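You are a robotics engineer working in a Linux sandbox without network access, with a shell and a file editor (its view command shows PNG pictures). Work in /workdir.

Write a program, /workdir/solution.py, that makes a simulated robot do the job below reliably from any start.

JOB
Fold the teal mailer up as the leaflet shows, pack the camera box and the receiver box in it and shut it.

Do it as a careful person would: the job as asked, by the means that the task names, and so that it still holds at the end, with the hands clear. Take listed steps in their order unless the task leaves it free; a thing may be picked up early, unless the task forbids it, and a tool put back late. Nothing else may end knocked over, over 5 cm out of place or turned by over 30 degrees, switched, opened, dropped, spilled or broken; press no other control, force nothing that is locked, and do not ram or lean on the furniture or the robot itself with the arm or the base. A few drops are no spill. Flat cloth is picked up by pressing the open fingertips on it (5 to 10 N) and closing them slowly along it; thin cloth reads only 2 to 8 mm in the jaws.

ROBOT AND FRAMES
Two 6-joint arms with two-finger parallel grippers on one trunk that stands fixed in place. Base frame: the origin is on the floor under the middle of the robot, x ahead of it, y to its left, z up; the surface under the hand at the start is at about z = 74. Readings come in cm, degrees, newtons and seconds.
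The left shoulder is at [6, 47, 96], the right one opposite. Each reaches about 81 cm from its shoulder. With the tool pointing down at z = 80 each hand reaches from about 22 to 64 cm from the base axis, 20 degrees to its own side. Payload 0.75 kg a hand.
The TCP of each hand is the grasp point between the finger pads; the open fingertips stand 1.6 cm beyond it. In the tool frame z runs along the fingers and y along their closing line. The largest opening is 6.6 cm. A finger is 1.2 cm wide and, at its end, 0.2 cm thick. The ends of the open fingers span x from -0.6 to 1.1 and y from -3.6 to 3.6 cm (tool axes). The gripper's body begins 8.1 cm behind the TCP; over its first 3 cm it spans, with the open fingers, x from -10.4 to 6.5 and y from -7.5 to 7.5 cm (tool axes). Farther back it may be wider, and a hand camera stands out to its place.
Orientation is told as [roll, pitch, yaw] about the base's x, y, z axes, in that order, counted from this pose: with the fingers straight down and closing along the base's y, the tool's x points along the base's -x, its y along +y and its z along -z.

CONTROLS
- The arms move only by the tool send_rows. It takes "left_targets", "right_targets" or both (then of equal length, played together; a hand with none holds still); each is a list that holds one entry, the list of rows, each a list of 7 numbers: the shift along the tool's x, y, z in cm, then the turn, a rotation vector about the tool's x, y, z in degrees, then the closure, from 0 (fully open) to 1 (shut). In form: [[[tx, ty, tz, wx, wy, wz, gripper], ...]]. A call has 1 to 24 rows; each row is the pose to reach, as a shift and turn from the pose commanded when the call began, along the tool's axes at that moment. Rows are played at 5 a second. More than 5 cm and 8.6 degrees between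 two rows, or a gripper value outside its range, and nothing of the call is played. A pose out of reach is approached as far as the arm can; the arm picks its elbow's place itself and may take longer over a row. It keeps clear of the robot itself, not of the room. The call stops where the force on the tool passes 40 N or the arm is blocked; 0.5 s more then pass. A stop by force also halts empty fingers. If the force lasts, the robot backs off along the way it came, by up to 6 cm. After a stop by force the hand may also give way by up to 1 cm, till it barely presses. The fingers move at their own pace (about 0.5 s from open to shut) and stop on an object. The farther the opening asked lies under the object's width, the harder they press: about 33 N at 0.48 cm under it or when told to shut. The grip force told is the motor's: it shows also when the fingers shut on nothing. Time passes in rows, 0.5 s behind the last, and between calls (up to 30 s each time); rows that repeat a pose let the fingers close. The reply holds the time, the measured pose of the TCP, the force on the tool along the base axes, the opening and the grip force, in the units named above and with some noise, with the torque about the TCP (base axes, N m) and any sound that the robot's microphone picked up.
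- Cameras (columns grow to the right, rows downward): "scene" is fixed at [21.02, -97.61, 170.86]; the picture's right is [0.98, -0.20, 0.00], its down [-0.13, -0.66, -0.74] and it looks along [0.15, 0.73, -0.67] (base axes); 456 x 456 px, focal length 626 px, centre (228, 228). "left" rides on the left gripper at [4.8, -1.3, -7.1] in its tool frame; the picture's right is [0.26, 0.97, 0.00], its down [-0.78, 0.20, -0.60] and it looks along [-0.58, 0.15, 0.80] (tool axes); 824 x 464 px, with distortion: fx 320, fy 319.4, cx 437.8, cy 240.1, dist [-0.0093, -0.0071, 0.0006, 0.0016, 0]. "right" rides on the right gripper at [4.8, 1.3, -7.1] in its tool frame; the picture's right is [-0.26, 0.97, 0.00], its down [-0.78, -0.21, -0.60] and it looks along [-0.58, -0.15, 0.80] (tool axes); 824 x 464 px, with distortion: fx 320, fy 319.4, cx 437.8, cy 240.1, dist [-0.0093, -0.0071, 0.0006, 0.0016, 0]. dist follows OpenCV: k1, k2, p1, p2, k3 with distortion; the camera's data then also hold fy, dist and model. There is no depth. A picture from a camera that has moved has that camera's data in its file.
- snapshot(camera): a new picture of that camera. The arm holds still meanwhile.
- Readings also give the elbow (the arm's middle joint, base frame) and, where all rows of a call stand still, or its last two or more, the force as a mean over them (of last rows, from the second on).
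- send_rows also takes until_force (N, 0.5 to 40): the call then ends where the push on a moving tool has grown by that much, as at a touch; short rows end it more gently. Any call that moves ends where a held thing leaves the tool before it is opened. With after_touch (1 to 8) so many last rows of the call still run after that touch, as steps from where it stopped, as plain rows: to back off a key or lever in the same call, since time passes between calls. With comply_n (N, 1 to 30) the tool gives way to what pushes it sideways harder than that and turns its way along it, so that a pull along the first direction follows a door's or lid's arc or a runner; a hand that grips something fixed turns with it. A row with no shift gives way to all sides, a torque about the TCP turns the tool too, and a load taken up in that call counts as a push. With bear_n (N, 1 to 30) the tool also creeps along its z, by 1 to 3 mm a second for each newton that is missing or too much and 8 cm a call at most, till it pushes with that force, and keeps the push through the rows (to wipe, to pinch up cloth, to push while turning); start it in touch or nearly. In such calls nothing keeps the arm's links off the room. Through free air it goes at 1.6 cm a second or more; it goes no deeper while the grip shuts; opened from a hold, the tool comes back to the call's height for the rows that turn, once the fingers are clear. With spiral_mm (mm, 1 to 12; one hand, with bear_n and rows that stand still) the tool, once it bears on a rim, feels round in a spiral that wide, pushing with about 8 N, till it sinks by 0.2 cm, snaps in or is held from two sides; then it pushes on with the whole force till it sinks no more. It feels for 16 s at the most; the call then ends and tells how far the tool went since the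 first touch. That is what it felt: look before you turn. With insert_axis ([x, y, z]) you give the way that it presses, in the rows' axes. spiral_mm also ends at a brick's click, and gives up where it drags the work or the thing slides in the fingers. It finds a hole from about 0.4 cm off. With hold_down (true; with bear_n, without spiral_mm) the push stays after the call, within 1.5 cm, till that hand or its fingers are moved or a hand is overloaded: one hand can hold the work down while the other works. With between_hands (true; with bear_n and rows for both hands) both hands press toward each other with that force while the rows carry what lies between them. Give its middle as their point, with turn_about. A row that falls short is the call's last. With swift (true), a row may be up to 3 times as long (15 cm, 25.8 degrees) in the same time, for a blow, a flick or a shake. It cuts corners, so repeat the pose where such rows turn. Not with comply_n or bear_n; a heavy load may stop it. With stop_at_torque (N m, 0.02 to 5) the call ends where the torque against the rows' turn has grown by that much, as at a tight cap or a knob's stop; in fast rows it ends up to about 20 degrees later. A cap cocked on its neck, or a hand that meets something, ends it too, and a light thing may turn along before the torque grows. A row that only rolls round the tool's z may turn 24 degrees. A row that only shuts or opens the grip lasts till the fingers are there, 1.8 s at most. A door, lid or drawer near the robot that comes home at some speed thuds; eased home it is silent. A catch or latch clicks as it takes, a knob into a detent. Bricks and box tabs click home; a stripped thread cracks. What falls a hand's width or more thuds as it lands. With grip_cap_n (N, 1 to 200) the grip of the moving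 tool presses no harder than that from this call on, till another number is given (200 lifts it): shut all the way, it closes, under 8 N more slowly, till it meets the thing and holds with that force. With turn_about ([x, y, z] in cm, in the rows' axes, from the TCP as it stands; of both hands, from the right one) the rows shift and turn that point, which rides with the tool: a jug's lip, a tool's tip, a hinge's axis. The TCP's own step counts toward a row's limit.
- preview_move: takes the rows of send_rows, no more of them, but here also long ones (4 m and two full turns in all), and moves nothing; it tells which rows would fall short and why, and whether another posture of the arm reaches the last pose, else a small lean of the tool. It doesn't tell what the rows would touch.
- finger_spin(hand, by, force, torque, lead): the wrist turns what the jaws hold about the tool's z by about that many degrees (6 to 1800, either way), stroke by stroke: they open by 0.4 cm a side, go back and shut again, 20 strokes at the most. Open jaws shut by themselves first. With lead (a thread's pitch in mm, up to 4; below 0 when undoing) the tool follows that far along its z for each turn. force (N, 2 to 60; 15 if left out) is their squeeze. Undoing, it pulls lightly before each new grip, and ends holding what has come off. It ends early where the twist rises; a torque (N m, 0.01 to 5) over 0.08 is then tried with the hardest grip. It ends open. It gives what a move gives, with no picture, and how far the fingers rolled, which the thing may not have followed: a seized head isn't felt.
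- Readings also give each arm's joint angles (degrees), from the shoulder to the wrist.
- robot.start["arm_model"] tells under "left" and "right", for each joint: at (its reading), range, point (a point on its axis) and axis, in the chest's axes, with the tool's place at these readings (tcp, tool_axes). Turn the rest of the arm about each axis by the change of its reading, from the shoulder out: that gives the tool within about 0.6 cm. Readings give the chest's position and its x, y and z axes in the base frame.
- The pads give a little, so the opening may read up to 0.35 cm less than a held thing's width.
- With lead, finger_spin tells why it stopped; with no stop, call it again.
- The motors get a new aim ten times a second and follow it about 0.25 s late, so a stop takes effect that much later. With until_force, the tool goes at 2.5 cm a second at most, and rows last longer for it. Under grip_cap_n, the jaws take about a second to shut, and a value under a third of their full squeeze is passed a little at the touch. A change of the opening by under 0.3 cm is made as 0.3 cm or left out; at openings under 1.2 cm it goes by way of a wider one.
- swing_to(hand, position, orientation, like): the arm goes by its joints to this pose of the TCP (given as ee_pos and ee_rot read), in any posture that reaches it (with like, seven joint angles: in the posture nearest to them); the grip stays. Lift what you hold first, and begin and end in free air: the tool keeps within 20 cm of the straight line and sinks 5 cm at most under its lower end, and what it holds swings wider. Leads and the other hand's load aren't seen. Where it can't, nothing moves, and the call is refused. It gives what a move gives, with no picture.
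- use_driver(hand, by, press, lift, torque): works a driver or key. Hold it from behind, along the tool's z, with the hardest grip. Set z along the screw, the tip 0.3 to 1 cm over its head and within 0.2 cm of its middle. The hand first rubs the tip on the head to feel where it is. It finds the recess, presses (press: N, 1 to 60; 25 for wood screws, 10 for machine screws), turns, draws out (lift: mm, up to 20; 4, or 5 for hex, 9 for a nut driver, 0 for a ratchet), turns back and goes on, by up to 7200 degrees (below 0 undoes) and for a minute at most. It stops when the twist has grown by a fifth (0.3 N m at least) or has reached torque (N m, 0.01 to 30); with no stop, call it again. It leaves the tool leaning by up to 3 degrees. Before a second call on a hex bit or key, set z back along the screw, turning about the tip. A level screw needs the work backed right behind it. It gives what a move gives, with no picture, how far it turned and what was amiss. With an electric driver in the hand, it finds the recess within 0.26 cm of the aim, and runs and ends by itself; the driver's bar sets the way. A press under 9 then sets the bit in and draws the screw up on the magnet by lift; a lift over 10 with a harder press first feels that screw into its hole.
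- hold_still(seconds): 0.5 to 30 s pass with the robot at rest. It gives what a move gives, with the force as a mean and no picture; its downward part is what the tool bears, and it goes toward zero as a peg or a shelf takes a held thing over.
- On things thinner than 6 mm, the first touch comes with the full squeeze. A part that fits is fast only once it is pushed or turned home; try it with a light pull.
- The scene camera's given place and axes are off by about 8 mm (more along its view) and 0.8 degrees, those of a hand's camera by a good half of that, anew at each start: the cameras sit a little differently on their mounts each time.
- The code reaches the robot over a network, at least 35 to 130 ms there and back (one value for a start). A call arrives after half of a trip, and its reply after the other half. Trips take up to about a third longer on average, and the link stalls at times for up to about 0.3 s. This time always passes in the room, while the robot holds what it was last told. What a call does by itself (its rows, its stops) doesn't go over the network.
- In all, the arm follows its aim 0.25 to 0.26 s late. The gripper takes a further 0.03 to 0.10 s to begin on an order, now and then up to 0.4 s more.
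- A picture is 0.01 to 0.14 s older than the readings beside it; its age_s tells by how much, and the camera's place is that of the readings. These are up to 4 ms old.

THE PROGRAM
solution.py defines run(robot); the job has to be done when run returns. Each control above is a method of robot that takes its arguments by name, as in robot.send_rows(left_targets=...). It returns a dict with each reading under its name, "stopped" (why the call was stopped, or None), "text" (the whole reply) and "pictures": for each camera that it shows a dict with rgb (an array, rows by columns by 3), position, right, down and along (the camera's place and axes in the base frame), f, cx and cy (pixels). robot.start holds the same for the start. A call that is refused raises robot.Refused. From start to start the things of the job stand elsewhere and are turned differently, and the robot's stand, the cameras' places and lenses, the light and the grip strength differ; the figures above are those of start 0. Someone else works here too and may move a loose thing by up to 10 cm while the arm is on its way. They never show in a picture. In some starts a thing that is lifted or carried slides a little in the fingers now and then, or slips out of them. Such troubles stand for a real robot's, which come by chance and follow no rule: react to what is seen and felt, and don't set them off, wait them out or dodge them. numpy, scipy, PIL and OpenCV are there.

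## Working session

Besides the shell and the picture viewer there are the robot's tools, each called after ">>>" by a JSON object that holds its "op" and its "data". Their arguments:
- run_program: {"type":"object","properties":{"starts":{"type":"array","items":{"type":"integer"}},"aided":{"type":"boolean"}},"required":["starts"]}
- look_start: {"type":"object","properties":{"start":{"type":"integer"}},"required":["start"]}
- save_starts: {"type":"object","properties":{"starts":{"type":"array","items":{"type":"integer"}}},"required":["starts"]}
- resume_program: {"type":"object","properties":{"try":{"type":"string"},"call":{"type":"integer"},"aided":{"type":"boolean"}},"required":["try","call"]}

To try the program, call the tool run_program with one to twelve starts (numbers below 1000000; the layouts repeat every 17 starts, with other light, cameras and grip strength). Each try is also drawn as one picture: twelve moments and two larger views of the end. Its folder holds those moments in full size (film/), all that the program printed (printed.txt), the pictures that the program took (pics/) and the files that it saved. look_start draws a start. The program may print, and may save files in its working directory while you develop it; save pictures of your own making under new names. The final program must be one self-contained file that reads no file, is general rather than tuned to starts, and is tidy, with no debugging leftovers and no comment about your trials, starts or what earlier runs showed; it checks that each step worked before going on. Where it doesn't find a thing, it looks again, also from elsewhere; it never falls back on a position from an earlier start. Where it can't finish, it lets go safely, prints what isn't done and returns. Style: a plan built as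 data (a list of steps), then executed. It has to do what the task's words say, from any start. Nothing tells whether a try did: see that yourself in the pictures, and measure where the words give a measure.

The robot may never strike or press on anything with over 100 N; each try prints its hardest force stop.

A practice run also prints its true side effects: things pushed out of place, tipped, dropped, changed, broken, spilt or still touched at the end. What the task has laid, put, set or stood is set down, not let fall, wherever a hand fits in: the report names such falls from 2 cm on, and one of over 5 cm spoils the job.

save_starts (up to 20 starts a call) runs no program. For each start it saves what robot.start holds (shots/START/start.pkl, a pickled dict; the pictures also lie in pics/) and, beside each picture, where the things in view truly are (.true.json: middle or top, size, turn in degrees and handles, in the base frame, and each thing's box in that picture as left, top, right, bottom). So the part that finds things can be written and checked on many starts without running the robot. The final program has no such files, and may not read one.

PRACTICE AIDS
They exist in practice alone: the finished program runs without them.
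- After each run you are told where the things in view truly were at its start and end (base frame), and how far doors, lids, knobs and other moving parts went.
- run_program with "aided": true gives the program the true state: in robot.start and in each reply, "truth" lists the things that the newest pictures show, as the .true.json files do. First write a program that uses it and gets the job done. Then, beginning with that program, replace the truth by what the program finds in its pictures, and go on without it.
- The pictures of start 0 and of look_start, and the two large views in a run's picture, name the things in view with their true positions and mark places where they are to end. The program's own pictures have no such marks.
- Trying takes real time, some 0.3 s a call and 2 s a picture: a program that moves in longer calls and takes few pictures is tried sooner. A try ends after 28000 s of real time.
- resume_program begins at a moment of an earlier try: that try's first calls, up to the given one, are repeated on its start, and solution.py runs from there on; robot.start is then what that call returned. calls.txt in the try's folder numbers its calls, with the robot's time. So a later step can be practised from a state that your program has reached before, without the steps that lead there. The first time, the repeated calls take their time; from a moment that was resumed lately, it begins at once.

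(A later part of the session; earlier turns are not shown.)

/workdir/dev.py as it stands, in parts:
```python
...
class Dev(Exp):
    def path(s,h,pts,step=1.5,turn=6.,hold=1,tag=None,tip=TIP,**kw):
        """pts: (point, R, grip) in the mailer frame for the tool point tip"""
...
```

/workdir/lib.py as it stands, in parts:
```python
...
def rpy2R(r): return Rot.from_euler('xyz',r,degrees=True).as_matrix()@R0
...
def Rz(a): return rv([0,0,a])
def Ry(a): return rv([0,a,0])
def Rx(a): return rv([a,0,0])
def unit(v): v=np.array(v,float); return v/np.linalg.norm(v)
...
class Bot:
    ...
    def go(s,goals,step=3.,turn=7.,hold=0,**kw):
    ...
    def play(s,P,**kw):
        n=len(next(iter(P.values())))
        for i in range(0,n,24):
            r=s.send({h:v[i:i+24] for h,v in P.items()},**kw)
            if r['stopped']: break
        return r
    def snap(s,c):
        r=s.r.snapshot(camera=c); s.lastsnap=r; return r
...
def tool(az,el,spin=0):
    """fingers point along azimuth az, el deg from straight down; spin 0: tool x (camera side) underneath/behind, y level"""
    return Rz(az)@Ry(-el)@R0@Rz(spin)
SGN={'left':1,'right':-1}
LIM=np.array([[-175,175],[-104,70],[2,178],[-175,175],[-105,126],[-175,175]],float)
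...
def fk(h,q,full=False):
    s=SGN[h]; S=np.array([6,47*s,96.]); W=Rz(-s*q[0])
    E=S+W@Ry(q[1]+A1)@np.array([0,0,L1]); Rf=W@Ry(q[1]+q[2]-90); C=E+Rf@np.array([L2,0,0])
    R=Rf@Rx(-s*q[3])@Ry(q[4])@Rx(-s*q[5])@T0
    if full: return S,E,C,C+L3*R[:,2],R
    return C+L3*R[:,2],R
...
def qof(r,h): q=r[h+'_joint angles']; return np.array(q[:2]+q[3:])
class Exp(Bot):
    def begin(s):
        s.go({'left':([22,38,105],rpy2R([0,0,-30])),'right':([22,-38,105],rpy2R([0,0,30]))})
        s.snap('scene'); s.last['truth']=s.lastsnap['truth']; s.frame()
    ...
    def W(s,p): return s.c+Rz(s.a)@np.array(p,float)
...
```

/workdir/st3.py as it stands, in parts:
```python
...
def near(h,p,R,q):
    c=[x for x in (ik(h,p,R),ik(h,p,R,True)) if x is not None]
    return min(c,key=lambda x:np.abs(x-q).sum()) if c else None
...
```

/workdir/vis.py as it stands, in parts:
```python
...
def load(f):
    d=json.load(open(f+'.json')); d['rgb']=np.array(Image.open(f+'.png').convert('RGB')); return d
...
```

```bash
cd /workdir && ls && cat lib.py
```

```text
__pycache__
cl.py
dev.py
fake.py
fr.py
geo0.py
lib.py
mont.py
o.sh
pics
runs
shots
solution.py
st2.py
st3.py
start0
stiff.py
vis.py
import numpy as np, time, json, pickle
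from scipy.spatial.transform import Rotation as Rot, Slerp
np.set_printoptions(precision=2,suppress=True,linewidth=200)
R0=np.diag([-1.,1,-1])
def rpy2R(r): return Rot.from_euler('xyz',r,degrees=True).as_matrix()@R0
def R2rpy(R): return Rot.from_matrix(R@R0).as_euler('xyz',degrees=True)
def rv(v): return Rot.from_rotvec(v,degrees=True).as_matrix()
def torv(R): return Rot.from_matrix(R).as_rotvec(degrees=True)
def Rz(a): return rv([0,0,a])
def Ry(a): return rv([0,a,0])
def Rx(a): return rv([a,0,0])
def unit(v): v=np.array(v,float); return v/np.linalg.norm(v)
def frame(z,x=None,y=None):
    z=unit(z)
    if x is not None:
        x=unit(np.array(x,float)-z*np.dot(x,z)); y=np.cross(z,x)
    else:
        y=unit(np.array(y,float)-z*np.dot(y,z)); x=np.cross(y,z)
    return np.c_[x,y,z]
KNOWN={'stops so far','stopped','text','clock','chest position','chest axes','truth','pictures'}|{h+'_'+k for h in ('left','right') for k in ('ee_pos','ee_rot','force','mean force','torque','gripper_width','finger_force','joint angles','elbow')}
class Short(Exception): pass
_print=print
def out(*a):
    with open('out.txt','a') as f: _print(*a,file=f)
class Bot:
    def __init__(s,robot):
        s.r=robot; s.last=robot.start; s.cmd={}; s.g={}
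        for h in ('left','right'):
            s.cmd[h]=s.meas(h); s.g[h]=0.0
    def meas(s,h): return np.array(s.last[h+'_ee_pos'],float),rpy2R(s.last[h+'_ee_rot'])
    def rows(s,h,ps):
        p0,Rr=s.cmd[h]
        return [[*map(float,Rr.T@(p-p0)),*map(float,torv(Rr.T@R)),float(g)] for p,R,g in ps]
    def send(s,paths,**kw):
        a={h+'_targets':[s.rows(h,ps)] for h,ps in paths.items()}
        s.last=s.r.send_rows(**a,**kw)
        for k,v in s.last.items():
            if k not in KNOWN and 'allow a turn' not in k and v:
                out('   NOTE',k,':',str(v)[:90])
                if 'out of reach' in k: raise Short(k)
        for h,ps in paths.items():
            s.cmd[h]=(ps[-1][0],ps[-1][1]); s.g[h]=ps[-1][2]
        if s.last['stopped']:
            for h in s.cmd: s.cmd[h]=s.meas(h)
        with open('log.pkl','ab') as f: pickle.dump(dict(cmd=dict(s.cmd),g=dict(s.g),kw=kw,moved=list(paths),r={k:v for k,v in s.last.items() if k not in ('pictures','text')}),f)
        return s.last
    def go(s,goals,step=3.,turn=7.,hold=0,**kw):
        G={}; n=1
        for h,t in goals.items():
            p=s.cmd[h][0] if t[0] is None else np.array(t[0],float)
            R=s.cmd[h][1] if len(t)<2 or t[1] is None else t[1]
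            g=s.g[h] if len(t)<3 or t[2] is None else t[2]
            G[h]=(p,R,g)
            n=max(n,int(np.ceil(max(np.linalg.norm(p-s.cmd[h][0])/step,np.linalg.norm(torv(s.cmd[h][1].T@R))/turn))))
        P={}
        for h,(p,R,g) in G.items():
            p0,Rr=s.cmd[h]; w=torv(Rr.T@R)
            P[h]=[(p0+(p-p0)*k/n,Rr@rv(w*k/n),g) for k in range(1,n+1)]+[(p,R,g)]*hold
        return s.play(P,**kw)
    def play(s,P,**kw):
        n=len(next(iter(P.values())))
        for i in range(0,n,24):
            r=s.send({h:v[i:i+24] for h,v in P.items()},**kw)
            if r['stopped']: break
        return r
    def snap(s,c):
        r=s.r.snapshot(camera=c); s.lastsnap=r; return r
    def show(s,h,tag=''):
        p,R=s.meas(h); c=s.cmd[h]
        print(tag,h[0],'p',p,'e',p-c[0],'re %.1f'%np.linalg.norm(torv(R@c[1].T)),'F',np.round(s.last[h+'_force']).astype(int),'w',s.last[h+'_gripper_width'],tstr(s.last))
SH={'left outer wall':'Lo','left wall top':'Lt','left inner wall':'Li','right outer wall':'Ro','right wall top':'Rt','right inner wall':'Ri','left front ear':'LFe','right front ear':'RFe','left back ear':'LBe','right back ear':'RBe','front wall':'F','back wall':'B','lid':'Lid','tuck flap':'T','left lid wing':'Lw','right lid wing':'Rw'}
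def truth(r):
    A={}; m=None
    for t in r.get('truth',[]):
        n=t['name']
        if n=='teal mailer': m=t
        elif 'now' in t: A[SH[n[12:]]]=t['now']
    return m,A
def tstr(r,allk=False):
    m,A=truth(r)
    s='' if m is None else 'M%s y%g t%g '%(m['centre'],m['yaw']+90,m['tilt'])
    return s+' '.join('%s=%.0f'%(k,A[k]) for k in SH.values() if k in A and (allk or abs(A[k])>=0.5))
def tool(az,el,spin=0):
    """fingers point along azimuth az, el deg from straight down; spin 0: tool x (camera side) underneath/behind, y level"""
    return Rz(az)@Ry(-el)@R0@Rz(spin)
SGN={'left':1,'right':-1}
LIM=np.array([[-175,175],[-104,70],[2,178],[-175,175],[-105,126],[-175,175]],float)
L1,A1,L2,L3=30.594,11.31,30.0,20.0
T0=np.array([[0,0,1.],[0,1,0],[-1,0,0]])
def fk(h,q,full=False):
    s=SGN[h]; S=np.array([6,47*s,96.]); W=Rz(-s*q[0])
    E=S+W@Ry(q[1]+A1)@np.array([0,0,L1]); Rf=W@Ry(q[1]+q[2]-90); C=E+Rf@np.array([L2,0,0])
    R=Rf@Rx(-s*q[3])@Ry(q[4])@Rx(-s*q[5])@T0
    if full: return S,E,C,C+L3*R[:,2],R
    return C+L3*R[:,2],R
def ik(h,p,R,flip=False):
    s=SGN[h]; d=np.asarray(p,float)-L3*R[:,2]-np.array([6,47*s,96.])
    hd=np.degrees(np.arctan2(d[1],d[0])); r=np.hypot(d[0],d[1]); D=np.linalg.norm(d)
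    if D>L1+L2: return None
    a=np.degrees(np.arccos((L1*L1+D*D-L2*L2)/(2*L1*D))); e=np.degrees(np.arccos((L1*L1+L2*L2-D*D)/(2*L1*L2)))
    q1=np.degrees(np.arctan2(r,d[2]))-a-A1; q2=180-e+A1
    M=(Rz(hd)@Ry(q1+q2-90)).T@R@T0.T
    u,v,w=Rot.from_matrix(M).as_euler('XYX',degrees=True)
    if flip: u,v,w=(u+360)%360-180,-v,(w+360)%360-180
    return np.array([-s*hd,q1,q2,-s*u,v,-s*w])
def qof(r,h): q=r[h+'_joint angles']; return np.array(q[:2]+q[3:])
class Exp(Bot):
    def begin(s):
        s.go({'left':([22,38,105],rpy2R([0,0,-30])),'right':([22,-38,105],rpy2R([0,0,30]))})
        s.snap('scene'); s.last['truth']=s.lastsnap['truth']; s.frame()
    def frame(s):
        m,_=truth(s.last); s.c=np.array(m['centre']); s.c[2]=74; s.a=m['yaw']+90
    def W(s,p): return s.c+Rz(s.a)@np.array(p,float)
    def P(s,pt,R,tip=(0.2,0,1.6)): R=Rz(s.a)@R; return s.W(pt)-R@np.array(tip),R
    def tipm(s,h,tip=(0.2,0,1.6)):
        p,R=s.meas(h); return Rz(s.a).T@(p+R@np.array(tip)-s.c)
    def sh(s,h,tag='',tip=(0.2,0,1.6)):
        p,R=s.meas(h)
        out(tag,h[0],'tip',s.tipm(h,tip),'e',Rz(s.a).T@(p-s.cmd[h][0]),'F',np.round(Rz(s.a).T@s.last[h+'_force']).astype(int),'w',s.last[h+'_gripper_width'],tstr(s.last))

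    def drag(s,x,y,a=0,Y=13,X=0,depth=.3):
        s.frame(); T={'left':tool(-70,30),'right':tool(70,30)}
        s.go({h:(*s.P((X,Y*SGN[h],6),T[h]),1) for h in SGN})
        s.go({h:s.P((X,Y*SGN[h],-depth),T[h]) for h in SGN},step=1,hold=1)
        c0,a0=s.c.copy(),s.a; n=int(max(np.hypot(x-c0[0],y-c0[1])/.7,abs(a-a0)/2.5))+2; P={h:[] for h in SGN}
        for k in range(1,n+1):
            s.c=c0+(np.array([x,y,74])-c0)*k/n; s.a=a0+(a-a0)*k/n
            for h in SGN: P[h].append((*s.P((X,Y*SGN[h],-depth),T[h]),1))
        s.play(P)
        for h in SGN: s.sh(h,'dragged')
        s.go({h:s.P((X,Y*SGN[h],8),T[h]) for h in SGN},step=1.5); s.frame(); out('after drag',tstr(s.last))

def readlog(f):
    L=[]
    with open(f,'rb') as h:
        while True:
            try: L.append(pickle.load(h))
            except EOFError: return L

def resume(b,run):
    L=[e for e in readlog('/workdir/runs/%s/log.pkl'%run) if e['r']['clock']<=b.last['clock']+.05]
    b.cmd=dict(L[-1]['cmd']); b.g=dict(L[-1]['g'])
    with open('log.pkl','ab') as f: pickle.dump(L[-1],f)
```

```bash
cd /workdir && cat dev.py && cat vis.py && cat solution.py && cat fake.py && cat st3.py
```

```text
from lib import *
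TCP=np.zeros(3); TIP=np.array([.2,0,1.6])
def cs(a): return np.cos(np.radians(a)),np.sin(np.radians(a))
OTHER={'left':'right','right':'left'}
from st3 import jac,near
KJ=np.array([66,210,210,40,150,10.]); SAG=np.array([0,-.15,.15,0,0,0])
class Dev(Exp):
    def path(s,h,pts,step=1.5,turn=6.,hold=1,tag=None,tip=TIP,**kw):
        """pts: (point, R, grip) in the mailer frame for the tool point tip"""
        p0,R0_=s.cmd[h]; g0=s.g[h]; rows=[]
        for e in pts:
            pt,R,g=e[:3]; tp=e[3] if len(e)>3 else tip
            p1,R1=s.P(pt,R,tp); w=torv(R0_.T@R1); g1=g0 if g is None else g
            n=max(1,int(np.ceil(max(np.linalg.norm(p1-p0)/step,np.linalg.norm(w)/turn))))
            rows+=[(p0+(p1-p0)*k/n,R0_@rv(w*k/n),g0+(g1-g0)*k/n) for k in range(1,n+1)]
            p0,R0_,g0=p1,R1,g1
        r=s.play({h:rows+rows[-1:]*hold},**kw)
        if tag is not None: s.sh(h,tag,tip)
        return r
    def up(s,h,dz=8,g=None):
        p,R=s.cmd[h]; s.go({h:(p+[0,0,dz],R)},step=2)
        if g is not None: s.go({h:(None,None,g)})
    def touch(s,hs,step=.4):
        hs=[hs] if isinstance(hs,str) else list(hs)
        for _ in range(8):
            z={h:s.meas(h)[0][2] for h in hs}; s.go({h:(s.cmd[h][0]-[0,0,step],) for h in hs},hold=1)
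            hs=[h for h in hs if not(z[h]-s.meas(h)[0][2]<.3*step and s.meas(h)[0][2]-s.cmd[h][0][2]>.7)]
            if not hs: return True
    def bias(s,h,p,R,F):
        """pose to command so that the hand, held at p,R, pushes with F (base axes)"""
        q=near(h,p,R,qof(s.last,h)); dq=np.degrees(jac(h,q)[:3].T@F/KJ)+SAG
        c=fk(h,q+dq)
        if type(s.r).__name__=='Fake': s.r.unbias.append((c[0],p,R))
        return c
    def presser(s,h,pt):
        """tool axes (mailer frame) for pressing on pt: upright, leaning only as far as the reach asks"""
        d=s.W([pt[0],pt[1],0])[:2]-[6,47*SGN[h]]; r=np.hypot(*d)
        az=np.degrees(np.arctan2(d[1],d[0]))
        return tool(az-s.a,np.degrees(np.arcsin(np.clip((r-53)/20,0,.8))),az+10*SGN[h])
    def press(s,pts,N=18,z=7,T=None):
        T=T or {h:s.presser(h,p) for h,p in pts.items()}
        s.go({h:(*s.P((*p,z),T[h]),1) for h,p in pts.items()})
        s.go({h:s.P((*p,0),T[h]) for h,p in pts.items()},step=1,hold=1); s.touch(pts)
        s.at={**getattr(s,'at',{}),**{h:(s.meas(h)[0],s.cmd[h][1]) for h in pts}}
        s.go({h:s.bias(h,*s.at[h],[0,0,-N]) for h in pts},step=.5,hold=1)
        for h in pts: s.sh(h,'press')
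        s.frame()
    def drag(s,x,y,a=0,pts=None):
        s.frame(); pts=pts or {'left':(0,13),'right':(0,-13)}; s.press(pts,14)
        t={h:s.tipm(h) for h in pts}
        c0,a0=s.c.copy(),s.a; n=int(max(np.hypot(x-c0[0],y-c0[1])/.6,abs(a-a0)/2.))+2; P={h:[] for h in SGN}
        for k in range(1,n+1):
            s.c=c0+(np.array([x,y,74])-c0)*k/n; s.a=a0+(a-a0)*k/n
            for h in pts: P[h].append((*s.bias(h,*s.P(t[h],s.presser(h,t[h])),[0,0,-14]),1))
        s.play(P)
        for h in SGN: s.sh(h,'dragged')
        s.go({h:s.P(t[h]+[0,0,1.5],s.presser(h,t[h])) for h in SGN},step=.25)
        s.go({h:(s.cmd[h][0]+[0,0,7],) for h in SGN}); s.frame(); out('after drag',tstr(s.last))
    def lift(s,h,E,n,L,R,gap=.9,top=68,z0=7,push=12):
        """friction lift of the flap edge at E, outward direction n, hinge L behind it"""
        E=np.array([*E,0.]); n=np.array([*n,0.]); Z=np.array([0,0,1.]); M=Rz(s.a)
        tip=np.array([.2,3.3*np.sign(R[:,1]@n),1.6])
        s.path(h,[(E+gap*n+z0*Z,R,0)],step=3,tip=tip,hold=0)
        s.path(h,[(E+gap*n+.2*Z,R,0)],step=1,tip=tip); s.touch(h); s.sh(h,'plant',tip)
        t=s.tipm(h,tip)
        for i in range(4):
            s.go({h:s.bias(h,*s.P(t,R,tip),M@(-push*n-4*Z))},step=.4,hold=2); s.sh(h,'push',tip)
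            d=(t-s.tipm(h,tip))@n; t=t-d*n
            if d<.15: break
        H=t-L*n
        for ths in (range(0,17,2),range(20,top+1,4)):
            P=[]
            for a in ths:
                u=cs(a)[0]*n+cs(a)[1]*Z
                P.append((*s.bias(h,*s.P(H+L*u,R,tip),-M@u*(push-(push-5)*a/top)),0))
            s.play({h:P+P[-1:]}); s.sh(h,'arc',tip)
        return tip
    def lidpose(s,B,Lid,w,X=18.6,d=3.6,sy=1):
        """TCP point and tool axes for a pinch on the left wing"""
        RB=Ry(-B); RL=Ry(-B-Lid); Rw=RL@Rx(w)
        p=np.array([5.65,0,.15])+RB@[6.3,0,0]+RL@[X-11.95,8.17,0]+Rw@[0,d,0]
        return p,frame(Rw@[0,-1,0],x=Rw@[-1,0,0])
    def back(s):
        s.go({'left':([36,30,90],)}); s.press({'right':(16,-6.5)})
        R=tool(-90,15,-90)
        tip=s.lift('left',(18.6,13.55),(0,1),5.38,R)
        s.path('left',[((18.6,14.5,6),R,0),((18.6,14.5,1.5),R,0)],tip=tip,tag='out')
        s.up('right'); s.press({'right':(0,-20)})
        p,R=s.lidpose(0,0,65)
        s.path('left',[(p,R,.5)],tip=TCP,step=.7); s.path('left',[(p,R,1)],tip=TCP,hold=3,tag='pinch')
        for seg in ([(15,0,55),(30,0,42),(45,0,30)],[(60,-5,20),(75,-15,10),(90,-25,0)],[(105,-40,0)],[(120,-55,0)],[(135,-65,0)],[(150,-75,0)],[(160,-82,0)]):
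            s.path('left',[(*s.lidpose(*e),1) for e in seg],tip=TCP,step=1,turn=4,tag=str(seg[-1]))
import numpy as np, cv2, json
from PIL import Image
from lib import *
def load(f):
    d=json.load(open(f+'.json')); d['rgb']=np.array(Image.open(f+'.png').convert('RGB')); return d
def camR(p): return np.c_[p['right'],p['down'],p['along']]
def proj(p,P,R=None,t=None):
    R=camR(p) if R is None else R; t=np.array(p['position']) if t is None else t
    q=(np.asarray(P,float)-t)@R; z=np.maximum(q[...,2],1e-3); x=q[...,0]/z; y=q[...,1]/z
    if 'dist' in p:
        k1,k2,p1,p2,k3=p['dist']; r=np.minimum(x*x+y*y,4); f=1+k1*r+k2*r*r+k3*r**3
        x,y=x*f+2*p1*x*y+p2*(r+2*x*x),y*f+p1*(r+2*y*y)+2*p2*x*y
    return np.stack([p['f']*x+p['cx']-.5,p.get('fy',p['f'])*y+p['cy']-.5],-1)
def rect(p,c,a,xr=(-15,32),yr=(-26,26),ppc=20,R=None,t=None,z=74.15):
    X,Y=np.meshgrid(np.arange(xr[1],xr[0],-1/ppc),np.arange(yr[1],yr[0],-1/ppc),indexing='ij')
    P=np.stack([X,Y,0*X],-1)@Rz(a).T+[c[0],c[1],z]
    uv=proj(p,P,R,t).astype(np.float32)
    return cv2.remap(p['rgb'],uv[...,0],uv[...,1],cv2.INTER_CUBIC)
def arc(cx,cy,r,a0,a1,n): return [(cx+r*np.cos(np.radians(a)),cy+r*np.sin(np.radians(a))) for a in np.linspace(a0,a1,n)]
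HALF=[(-10.9,0)]+arc(-11.9,0,1,22,90,4)+[(-11.9,8.95),(-11.7,9.0),(-11.55,11.7),(-10.25,14.15),(-6.3,14.15),(-6.03,13.6),(-5.97,9.3),(-5.8,9.3),(-5.8,15.63),(-5.33,15.63),(-5.33,16.3),(-5.13,22.43),
      (5.13,22.43),(5.33,16.3),(5.33,15.63),(5.8,15.63),(5.8,9.3),(5.97,9.3),(6.03,13.6),(6.3,14.15),(10.25,14.15),(11.55,11.7),(11.7,9),(11.95,8.95),(12.1,8.2),(12.6,9.75),(13.55,11.15),(15.05,12.5),(16.8,13.55),(20.4,13.55),(22.15,8.25),(23,8.2),(23,7.7)]+arc(26.55,5.7,2,90,0,5)+[(28.55,0)]
OUT=np.array(HALF+[(x,-y) for x,y in HALF[-2:0:-1]])
def samples(poly,step=0.6,margin=0.3):
    P=[];T=[]
    for a,b in zip(poly,np.roll(poly,-1,0)):
        L=np.linalg.norm(b-a)
        if L<2*margin+.1: continue
        n=max(1,int((L-2*margin)/step)+1)
        for s in (np.linspace(margin,L-margin,n) if n>1 else [L/2]): P.append(a+(b-a)*s/L); T.append((b-a)/L)
    P=np.array(P);T=np.array(T); return P,np.c_[-T[:,1],T[:,0]]
def chans(p):
    f=cv2.GaussianBlur(p['rgb'].astype(np.float32),(0,0),0.7)
    return f[...,1]-f[...,0],f.mean(2),f
def samp(im,uv): return cv2.remap(im,uv[...,0].astype(np.float32),uv[...,1].astype(np.float32),cv2.INTER_LINEAR,borderValue=0)
def fitcam(p,P,N,R,t,ranges=(40,25,12,6,3,3,3),sp=2.,sr=6.):
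    """camera pose (R,t) in the model frame from teal/table edges at P with outward normals N"""
    T,V,_=chans(p); Ri,ti=R.copy(),t.copy(); H,Wd=T.shape
    for k in ranges:
        uv=proj(p,P,R,t); tg=proj(p,P+0.05*np.cross(N,[0,0,1]),R,t)-uv; n=np.c_[-tg[:,1],tg[:,0]]; n/=np.linalg.norm(n,axis=1)[:,None]+1e-9
        n*=np.sign(((proj(p,P+0.05*N,R,t)-uv)*n).sum(1))[:,None]
        s=np.arange(-k-6,k+6.1,.5); L=uv[:,None]+n[:,None]*s[None,:,None]; t_=samp(T,L); v=samp(V,L)
        g=(t_[:,10:-14]-t_[:,14:-10]); ins=t_[:,6:-18]; outv=v[:,24:]; outt=t_[:,24:]; inv=v[:,6:-18]
        ok=(ins>0.3*inv)&(ins>20)&(outt<0.2*outv)&(outv>0.9*inv)
        sc=np.where(ok,g,0); j=np.argmax(sc*np.exp(-.5*(s[12:-12]/k)**2),1); i=np.arange(len(P))
        j=np.clip(j,1,g.shape[1]-2); a,b,c=g[i,j-1],g[i,j],g[i,j+1]; d=s[12:-12][j]+.5*np.clip(.5*(a-c)/np.minimum(a-2*b+c,-1e-3),-1,1)
        good=(sc[i,j]>8)&(((P-t)@R)[:,2]>1); tgt=uv+n*d[:,None]
        for it in range(4):
            r0=((proj(p,P,R,t)-tgt)*n).sum(1); J=np.zeros((len(P),6))
            for m in range(6):
                e=np.zeros(6); e[m]=.01; J[:,m]=(((proj(p,P,rv(e[3:])@R,t+e[:3])-tgt)*n).sum(1)-r0)/.01
            w=good/(1+(r0/(0.25*k))**2)/(max(1,k/4))**2
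            Pw=np.diag([1/sp**2]*3+[1/sr**2]*3); x0=np.r_[t-ti,torv(R@Ri.T)]
            A=J.T@(J*w[:,None])+Pw; dx=-np.linalg.solve(A,J.T@(w*r0)+Pw@x0); t=t+dx[:3]; R=rv(dx[3:])@R
    return R,t,dict(n=int(good.sum()),rms=float(np.sqrt(np.median(r0[good]**2))) if good.any() else 9,good=good,r=r0,tgt=tgt,sd=np.sqrt(np.diag(np.linalg.inv(A))))
def flat_model():
    P,N=samples(OUT); return np.c_[P,np.full(len(P),.15)],np.c_[N,np.zeros(len(N))]
def tomodel(p,c,a): return Rz(a).T@camR(p),Rz(a).T@(np.array(p['position'])-[c[0],c[1],74])
import sys,os
sys.path.insert(0,'/workdir')
from dev import *
def run(robot):
    s=Dev(robot); D=[]
    s.go({'left':([22,38,100],rpy2R([0,0,-30])),'right':([22,-38,100],rpy2R([0,0,30]))})
    for p,az,el in (((25,32,88),-30,0),((32,22,86),-90,15),((40,18,86),-90,45),((48,14,86),-90,15),((36,14,88),-90,80),((36,14,86),-40,0),((44,14,100),-40,50)):
        q={h:ik(h,np.array(p)*[1,SGN[h],1],tool(az*SGN[h],el,0)) for h in SGN}
        q={h:near(h,np.array(p)*[1,SGN[h],1],tool(az*SGN[h],el,0),qof(s.last,h)) for h in SGN}
        s.go({h:fk(h,q[h]) for h in SGN})
        for d in ((1,1,1,1,1,1),(-1,-1,-1,-1,-1,-1),(1,1,-1,1,-1,1),(-1,-1,1,-1,1,-1)):
            d=np.array(d)
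            s.go({h:fk(h,q[h]-3*d) for h in SGN},step=2)
            s.play({h:[(*fk(h,q[h]-k*d),0) for k in (2.5,2,1.5,1,.5,0,0)] for h in SGN})
            for h in SGN: D.append((h,q[h],d,qof(s.last,h)-q[h],s.last[h+'_force'],s.last[h+'_torque']))
    pickle.dump(D,open('fr.pkl','wb'))
"""offline check of reach, wrist singularity and hand clearances"""
import pickle,sys,os,warnings; warnings.simplefilter('ignore')
from lib import *
def handpts(g):
    w=3.3*(1-g); P=[]
    for sy in (-1,1):
        P+=[(x,sy*(w+.2),1.6) for x in (-.4,.8)]+[(x,sy*min(7.5,w+3.1),-4.7) for x in (-2.6,3)]
        P+=[(x,sy*7.5,z) for x in (-2,2) for z in (-6.7,-8.5)]+[(x,sy*2.3,z) for x in (-6,-10.4) for z in (-9.5,-14)]+[(6.5,sy*2,-7.6),(6.5,sy*2,-10),(3,sy*4,-14),(-3,sy*4,-14)]
    return np.array(P)
class Fake:
    class Refused(Exception): pass
    def __init__(s,start=6,pose=None):
        s.start=pickle.load(open('/workdir/shots/%d/start.pkl'%start,'rb')); s.s=dict(s.start); s.n=0; s.t=0
        s.q={h:qof(s.start,h) for h in SGN}; s.cmd={h:(np.array(s.start[h+'_ee_pos']),rpy2R(s.start[h+'_ee_rot'])) for h in SGN}; s.g={h:0 for h in SGN}
        m=[t for t in json.load(open('/workdir/shots/%d/pics/000_scene.true.json'%start))['things'] if t['name']=='teal mailer'][0]
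        s.unbias=[]; s.act=dict(s.cmd); s.m=m; s.bot=None; s.start['truth']=[m]
        if pose: s.m.update(centre=[pose[0],pose[1],74.1],yaw=pose[2]-90)
    def reply(s):
        r=dict(stopped=None,clock=s.t)
        for h in SGN:
            p,R=s.act[h]; r.update({h+'_ee_pos':list(p),h+'_ee_rot':list(R2rpy(R)),h+'_force':[0,0,0],h+'_gripper_width':6.6*(1-s.g[h]),h+'_finger_force':0,h+'_joint angles':list(s.q[h][:2])+[0]+list(s.q[h][2:])})
        if s.bot is not None and hasattr(s.bot,'c'): s.m.update(centre=[*s.bot.c[:2],74.1],yaw=s.bot.a-90)
        r['truth']=[s.m]; return r
    def snapshot(s,camera): return s.reply()
    def hold_still(s,seconds): return s.reply()
    def send_rows(s,**kw):
        s.n+=1; W={}; base=dict(s.cmd); hs=[h for h in SGN if h+'_targets' in kw]
        def warn(k,v,big=False):
            if k not in W or (v>W[k] if big else v<W[k]): W[k]=v
        for i in range(len(kw[hs[0]+'_targets'][0])):
            s.t+=.2
            for h in hs:
                row=kw[h+'_targets'][0][i]; p0,R0_=base[h]; p=p0+R0_@row[:3]; R=R0_@rv(row[3:6]); s.cmd[h]=(p,R); s.g[h]=row[6]
                for c,pp,RR in s.unbias[-200:]:
                    if np.abs(c-p).max()<.01: p,R=pp,RR
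                p=p+[0,0,max(0,74-(handpts(s.g[h])@R.T+p)[[0,1,16,17],2].min())]; s.act[h]=(p,R)
                c=[q for q in (ik(h,p,R),ik(h,p,R,True)) if q is not None]
                if not c: warn(h+' UNREACH',0); continue
                for q in c: q[[3,5]]+=360*np.round((s.q[h][[3,5]]-q[[3,5]])/360)
                q=min(c,key=lambda q:np.abs(q-s.q[h]).sum())
                if np.abs(q-s.q[h]).max()>22: warn(h+' jump',np.abs(q-s.q[h]).max(),1)
                s.q[h]=q
                if abs(q[4])<14: warn(h+' q4',abs(q[4]))
                m=np.minimum(q-LIM[:,0],LIM[:,1]-q)
                if m.min()<6: warn(h+' lim%d'%m.argmin(),m.min())
                d=np.linalg.norm(p-20*R[:,2]-[6,47*SGN[h],96])
                if d>57.5: warn(h+' far',d,1)
                P=handpts(s.g[h])@R.T+p; body=P[np.r_[2:16,18:32]]
                if body[:,2].min()<75.5: warn(h+' table',body[:,2].min()-74)
                dp=np.maximum(P[:,0]-17.5,P[:,2]-83.3).min()
                if dp<1.5: warn(h+' plate',dp)
            A,B=[handpts(s.g[h])@s.act[h][1].T+s.act[h][0] for h in SGN]
            d=np.linalg.norm(A[:,None]-B,axis=2).min()
            if d<5: warn('hands',d)
        s.t+=.5
        if W:
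            import inspect
            print('call',s.n,[f'{f.function}:{f.lineno}' for f in inspect.stack()[3:7] if 'dev' in f.filename or 'solution' in f.filename],{k:round(float(v),1) for k,v in W.items()},{h[0]:np.round(s.q[h]).astype(int).tolist() for h in hs})
        return s.reply()
if __name__=='__main__':
    os.makedirs('/tmp/fk',exist_ok=True); os.chdir('/tmp/fk')
    for f in os.listdir('.'): os.remove(f)
    sys.path.insert(0,'/workdir'); import lib, solution
    F=Fake(int(sys.argv[1]) if len(sys.argv)>1 else 6,[float(x) for x in sys.argv[2:5]] or None); init=lib.Bot.__init__
    def i2(s,r): init(s,r); F.bot=s
    lib.Bot.__init__=i2
    solution.run(F); print('calls',F.n,'time %.0f'%F.t)
from lib import *
import glob
def jac(h,q):
    p,R=fk(h,q); J=np.zeros((6,6))
    for j in range(6):
        d=np.zeros(6); d[j]=.01; p2,R2=fk(h,q+d); J[:3,j]=(p2-p)/100/np.radians(.01); J[3:,j]=torv(R2@R.T)/.01
    return J
def near(h,p,R,q):
    c=[x for x in (ik(h,p,R),ik(h,p,R,True)) if x is not None]
    return min(c,key=lambda x:np.abs(x-q).sum()) if c else None
if __name__=='__main__':
  for runs in (['014_start13','015_start13','016_start13'],['018_start6','019_start6','020_start6']):
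    for h in SGN:
        E=[];T=[]
        for run in runs:
            for e in readlog(f'runs/{run}/log.pkl'):
                r=e['r']; q=qof(r,h); qc=near(h,*e['cmd'][h],q)
                if qc is None or abs(q[4])<15: continue
                q=near(h,np.array(r[h+'_ee_pos']),rpy2R(r[h+'_ee_rot']),q) if 0 else q
                F=r.get(h+'_mean force') or r[h+'_force']
                E.append(np.radians(q-qc)); T.append(jac(h,q).T@np.r_[F,r[h+'_torque']])
        E=np.array(E);T=np.array(T); print(runs[0],h,len(E))
        for j in range(6):
            k,c=np.polyfit(E[:,j],T[:,j],1); k2=np.polyfit(T[:,j],E[:,j],1)[0]
            print('  j%d K %.0f..%.0f off %.2f  res %.2f Nm  range e %.1f deg'%(j,k,1/k2,c,np.std(T[:,j]-k*E[:,j]-c),np.degrees(np.ptp(E[:,j]))))
```

View /workdir/start0/pics/000_scene.png

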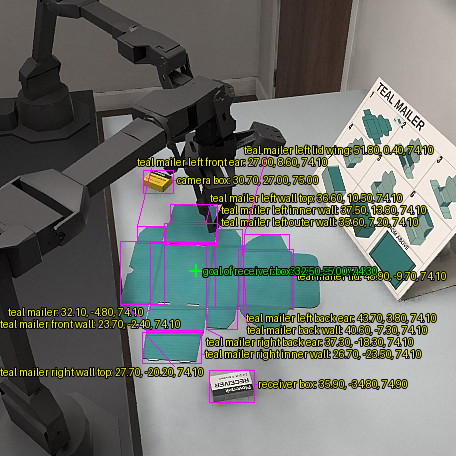

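```bash
cd /workdir && ls pics runs | head -120; ls runs/022*; cat runs/022*/out.txt; cat cl.py o.sh mont.py; nproc; free -g; python3 -c "import mujoco" ; python3 -c "import numba"; which gcc g++ cc
```

```text
pics:
hands.png
leaf.png
m.png
m2.png
s0.png
scenes_a.png

runs:
002_start13
003_start13
004_start13
005_start13
006_start7
007_start13
008_start13
009_start13
010_start13
011_start13
012_start13
013_start13
014_start13
015_start13
016_start13
017_start6
018_start6
019_start6
020_start6
021_start6
022_start6
023_start2
023_start6
calls.txt
film
film.png
log.pkl
out.txt
pics
printed.txt
solution.py
 l tip [18.14 13.03 -0.04] e [ 2.9   4.3  -0.07] F [-11  20   7] w 6.61 M[30.3, 0.3, 74.2] y-4 t0 Lt=1
arc4 l tip [18.12 13.01  0.  ] e [ 2.92  4.4  -1.03] F [-2 14  0] w 6.61 M[30.3, 0.3, 74.2] y-4 t0 Lt=1 Lw=0
arc8 l tip [18.11 13.    0.01] e [ 2.85  4.19 -1.2 ] F [ 7  8 -2] w 6.61 M[30.3, 0.3, 74.2] y-4 t0 Lt=1 Lw=1
arc12 l tip [18.04 13.    0.05] e [ 2.69  4.   -1.36] F [ 7  6 -3] w 6.61 M[30.3, 0.2, 74.2] y-4 t0 Lt=1 Lw=1
arc16 l tip [17.96 13.    0.08] e [ 2.52  3.82 -1.52] F [ 7  6 -5] w 6.61 M[30.3, 0.2, 74.2] y-4 t0 Lt=1 Lw=1
arc20 l tip [17.73 13.    0.35] e [ 2.22  3.65 -1.47] F [ 2  9 -3] w 6.61 M[30.2, 0.1, 74.2] y-4 t0 Lt=1 Lw=4
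arc24 l tip [17.58 12.96  0.38] e [ 1.97  3.47 -1.65] F [ 1  9 -3] w 6.61 M[30.2, 0.1, 74.2] y-4 t0 Lt=1 Lw=2
arc28 l tip [17.55 12.96  0.51] e [ 1.82  3.36 -1.73] F [ 3  8 -4] w 6.61 M[30.2, 0.1, 74.2] y-4 t0 Lt=1 Lw=4
arc32 l tip [17.54 12.95  0.65] e [ 1.67  3.24 -1.82] F [ 3  6 -5] w 6.61 M[30.2, 0.1, 74.2] y-4 t0 Lt=1 Lw=5
arc36 l tip [17.56 12.9   0.89] e [ 1.57  3.13 -1.79] F [ 2  6 -5] w 6.61 M[30.2, 0.1, 74.2] y-4 t0 Lt=1 Lw=8
arc40 l tip [17.56 12.86  1.16] e [ 1.44  3.05 -1.73] F [ 0  9 -3] w 6.61 M[30.2, 0.1, 74.2] y-4 t0 Lt=1 Lw=11
arc44 l tip [17.71 12.63  1.81] e [ 1.42  2.79 -1.3 ] F [-5 12  0] w 6.61 M[30.3, 0.2, 74.2] y-4 t0 Lt=1 Lw=18
import sys
from lib import *
run=sys.argv[1]; a,b=int(sys.argv[2]),int(sys.argv[3])
L=readlog(f'runs/{run}/log.pkl'); C=[c.split() for c in open(f'runs/{run}/calls.txt') if c.split() and c.split()[0].isdigit()]
for e in L:
    r=e['r']; n=[int(c[0]) for c in C if abs(float(c[1])-r['clock'])<.06 and c[3]=='send_rows']
    if n and a<=n[0]<=b: print(n[0],r['clock'],[(h[0],r[h+'_ee_pos'],np.round(r[h+'_force']).astype(int).tolist()) for h in e['moved']],tstr(r))
#!/bin/bash
d=$(ls -d /workdir/runs/* | tail -${2:-1} | head -1); echo $d; cat $d/out.txt | sed 's/\[ */[/g; s/  */ /g' | ${1:-cat}
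#!/usr/bin/env python3
"""mont.py out cols scale files... (file:x0,y0,x1,y1 crops)"""
import sys
from PIL import Image, ImageDraw
out,cols,sc=sys.argv[1],int(sys.argv[2]),float(sys.argv[3])
ims=[]
for f in sys.argv[4:]:
    crop=None
    if ':' in f: f,c=f.split(':'); crop=tuple(map(int,c.split(',')))
    im=Image.open(f).convert('RGB')
    if crop: im=im.crop(crop)
    im=im.resize((int(im.width*sc),int(im.height*sc)),Image.LANCZOS)
    ImageDraw.Draw(im).text((3,3),f.split('/')[-1][:-4],fill=(255,0,0))
    ims.append(im)
w=max(i.width for i in ims); h=max(i.height for i in ims)
M=Image.new('RGB',(w*cols,h*((len(ims)+cols-1)//cols)))
for k,i in enumerate(ims): M.paste(i,(w*(k%cols),h*(k//cols)))
M.save('/workdir/pics/'+out+'.png')
2
               total        used        free      shared  buff/cache   available
Mem:               3           0           3           0           0           3
Swap:              0           0           0Traceback (most recent call last):
  File "<string>", line 1, in <module>
    import numba
ModuleNotFoundError: No module named 'numba'
which: no gcc in (/usr/local/sbin:/usr/local/bin:/usr/sbin:/usr/bin:/sbin:/bin)
which: no g++ in (/usr/local/sbin:/usr/local/bin:/usr/sbin:/usr/bin:/sbin:/bin)
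which: no cc in (/usr/local/sbin:/usr/local/bin:/usr/sbin:/usr/bin:/sbin:/bin)
```

```bash
cd /workdir && cat > fit_fr.py <<'E'
from lib import *
D=[]
for r in ('023_start6','023_start2'): D+=pickle.load(open(f'runs/{r}/fr.pkl','rb'))
def lev(h,q):
    S,E,C,P,R=fk(h,q,True); W=Rz(-SGN[h]*q[0]); u=W[:,0]
    Rf=W@Ry(q[1]+q[2]-90); R3=Rf@Rx(-SGN[h]*q[3]); g=np.array([0,0,-1.])
    t=lambda o,ax,pt: np.cross(pt-o,g)@ax
    M=C+10*R[:,2]-1.5*R[:,0]
    return {1:[t(S,W[:,1],E),t(S,W[:,1],C),t(S,W[:,1],M)],2:[t(E,W[:,1],C),t(E,W[:,1],M)],3:[t(C,-SGN[h]*Rf[:,0],M)],4:[t(C,R3[:,1],M)],5:[t(C,-SGN[h]*R[:,2],M)],0:[]}
for j in range(6):
    A=[];y=[]
    for h,q,d,e,F,T in D:
        l=lev(h,q)[j]; A.append([1,*l,-d[j],*[-d[j]*abs(x) for x in l[-1:]]]); y.append(e[j])
    A=np.array(A);y=np.array(y); c=np.linalg.lstsq(A,y,rcond=None)[0]
    print(j,np.round(c,4).tolist(),'res %.3f of %.3f'%(np.std(y-A@c),np.std(y)))
for h,q,d,e,F,T in D[:56:8]: print(q,lev(h,q))
E
python3 fit_fr.py | cut -c1-250 | sed 's/np.float64//g' | head -6
cat > solution.py <<'E'
import sys,os
sys.path.insert(0,'/workdir')
from dev import *
def run(robot):
    s=Dev(robot); D=[]
    s.begin(); rng=np.random.default_rng(1)
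    AL={'left':unit([-.58,.15,.8]),'right':unit([-.58,-.15,.8])}
    for h in SGN:
        g=SGN[h]; n=0
        while n<16:
            p=np.array([rng.uniform(26,48),g*rng.uniform(-4,28),rng.uniform(82,96)])
            R=tool(g*rng.uniform(-130,10),rng.uniform(-20,60),0)@Rz(rng.uniform(-90,90))
            q=near(h,p,R,qof(s.last,h))
            if q is None or q[4]<18 or (np.minimum(q-LIM[:,0],LIM[:,1]-q)<12).any() or np.linalg.norm(p-20*R[:,2]-[6,47*g,96])>56: continue
            c=p+R@[4.8,0,-7.1]; a=R@AL[h]
            if a[2]>-.45 or np.linalg.norm((c+a*(74-c[2])/a[2]-s.W([4,0,0]))[:2])>12: continue
            q0=qof(s.last,h); P=[fk(h,q0+(q-q0)*k) for k in np.linspace(0,1,2+int(np.abs(q-q0).sum()/7))[1:]]
            if min(x[0][2] for x in P)<81 or min(x[0][0] for x in P)<22: continue
            s.play({h:[(*x,0) for x in P]}); r=s.snap(h); n+=1
            D.append((h,qof(r,h),{k:v for k,v in r.items() if k!='text'}))
        s.go({h:([22,38*g,105],rpy2R([0,0,-30*g]))})
    pickle.dump((D,s.c,s.a),open('cal.pkl','wb'))
E
python3 fake.py 6 2>&1 | tail -12 | cut -c1-200
```

```text
0 [0.0527, 0.1304] res 0.151 of 0.199
1 [-0.6348, 0.0057, 0.005, 0.0157, 0.0587, 0.0148] res 0.147 of 0.706
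2 [-0.1734, -0.0085, 0.0108, 0.3079, 0.0011] res 0.203 of 0.395
3 [-26.0944, -6.7744, 0.1823, -0.0038] res 44.309 of 46.398
4 [8.8506, -0.5361, 0.1405, 0.0035] res 31.371 of 31.491
5 [12.6541, 0.0, 0.0446, 0.0] res 46.366 of 46.367
calls 45 time 166
```

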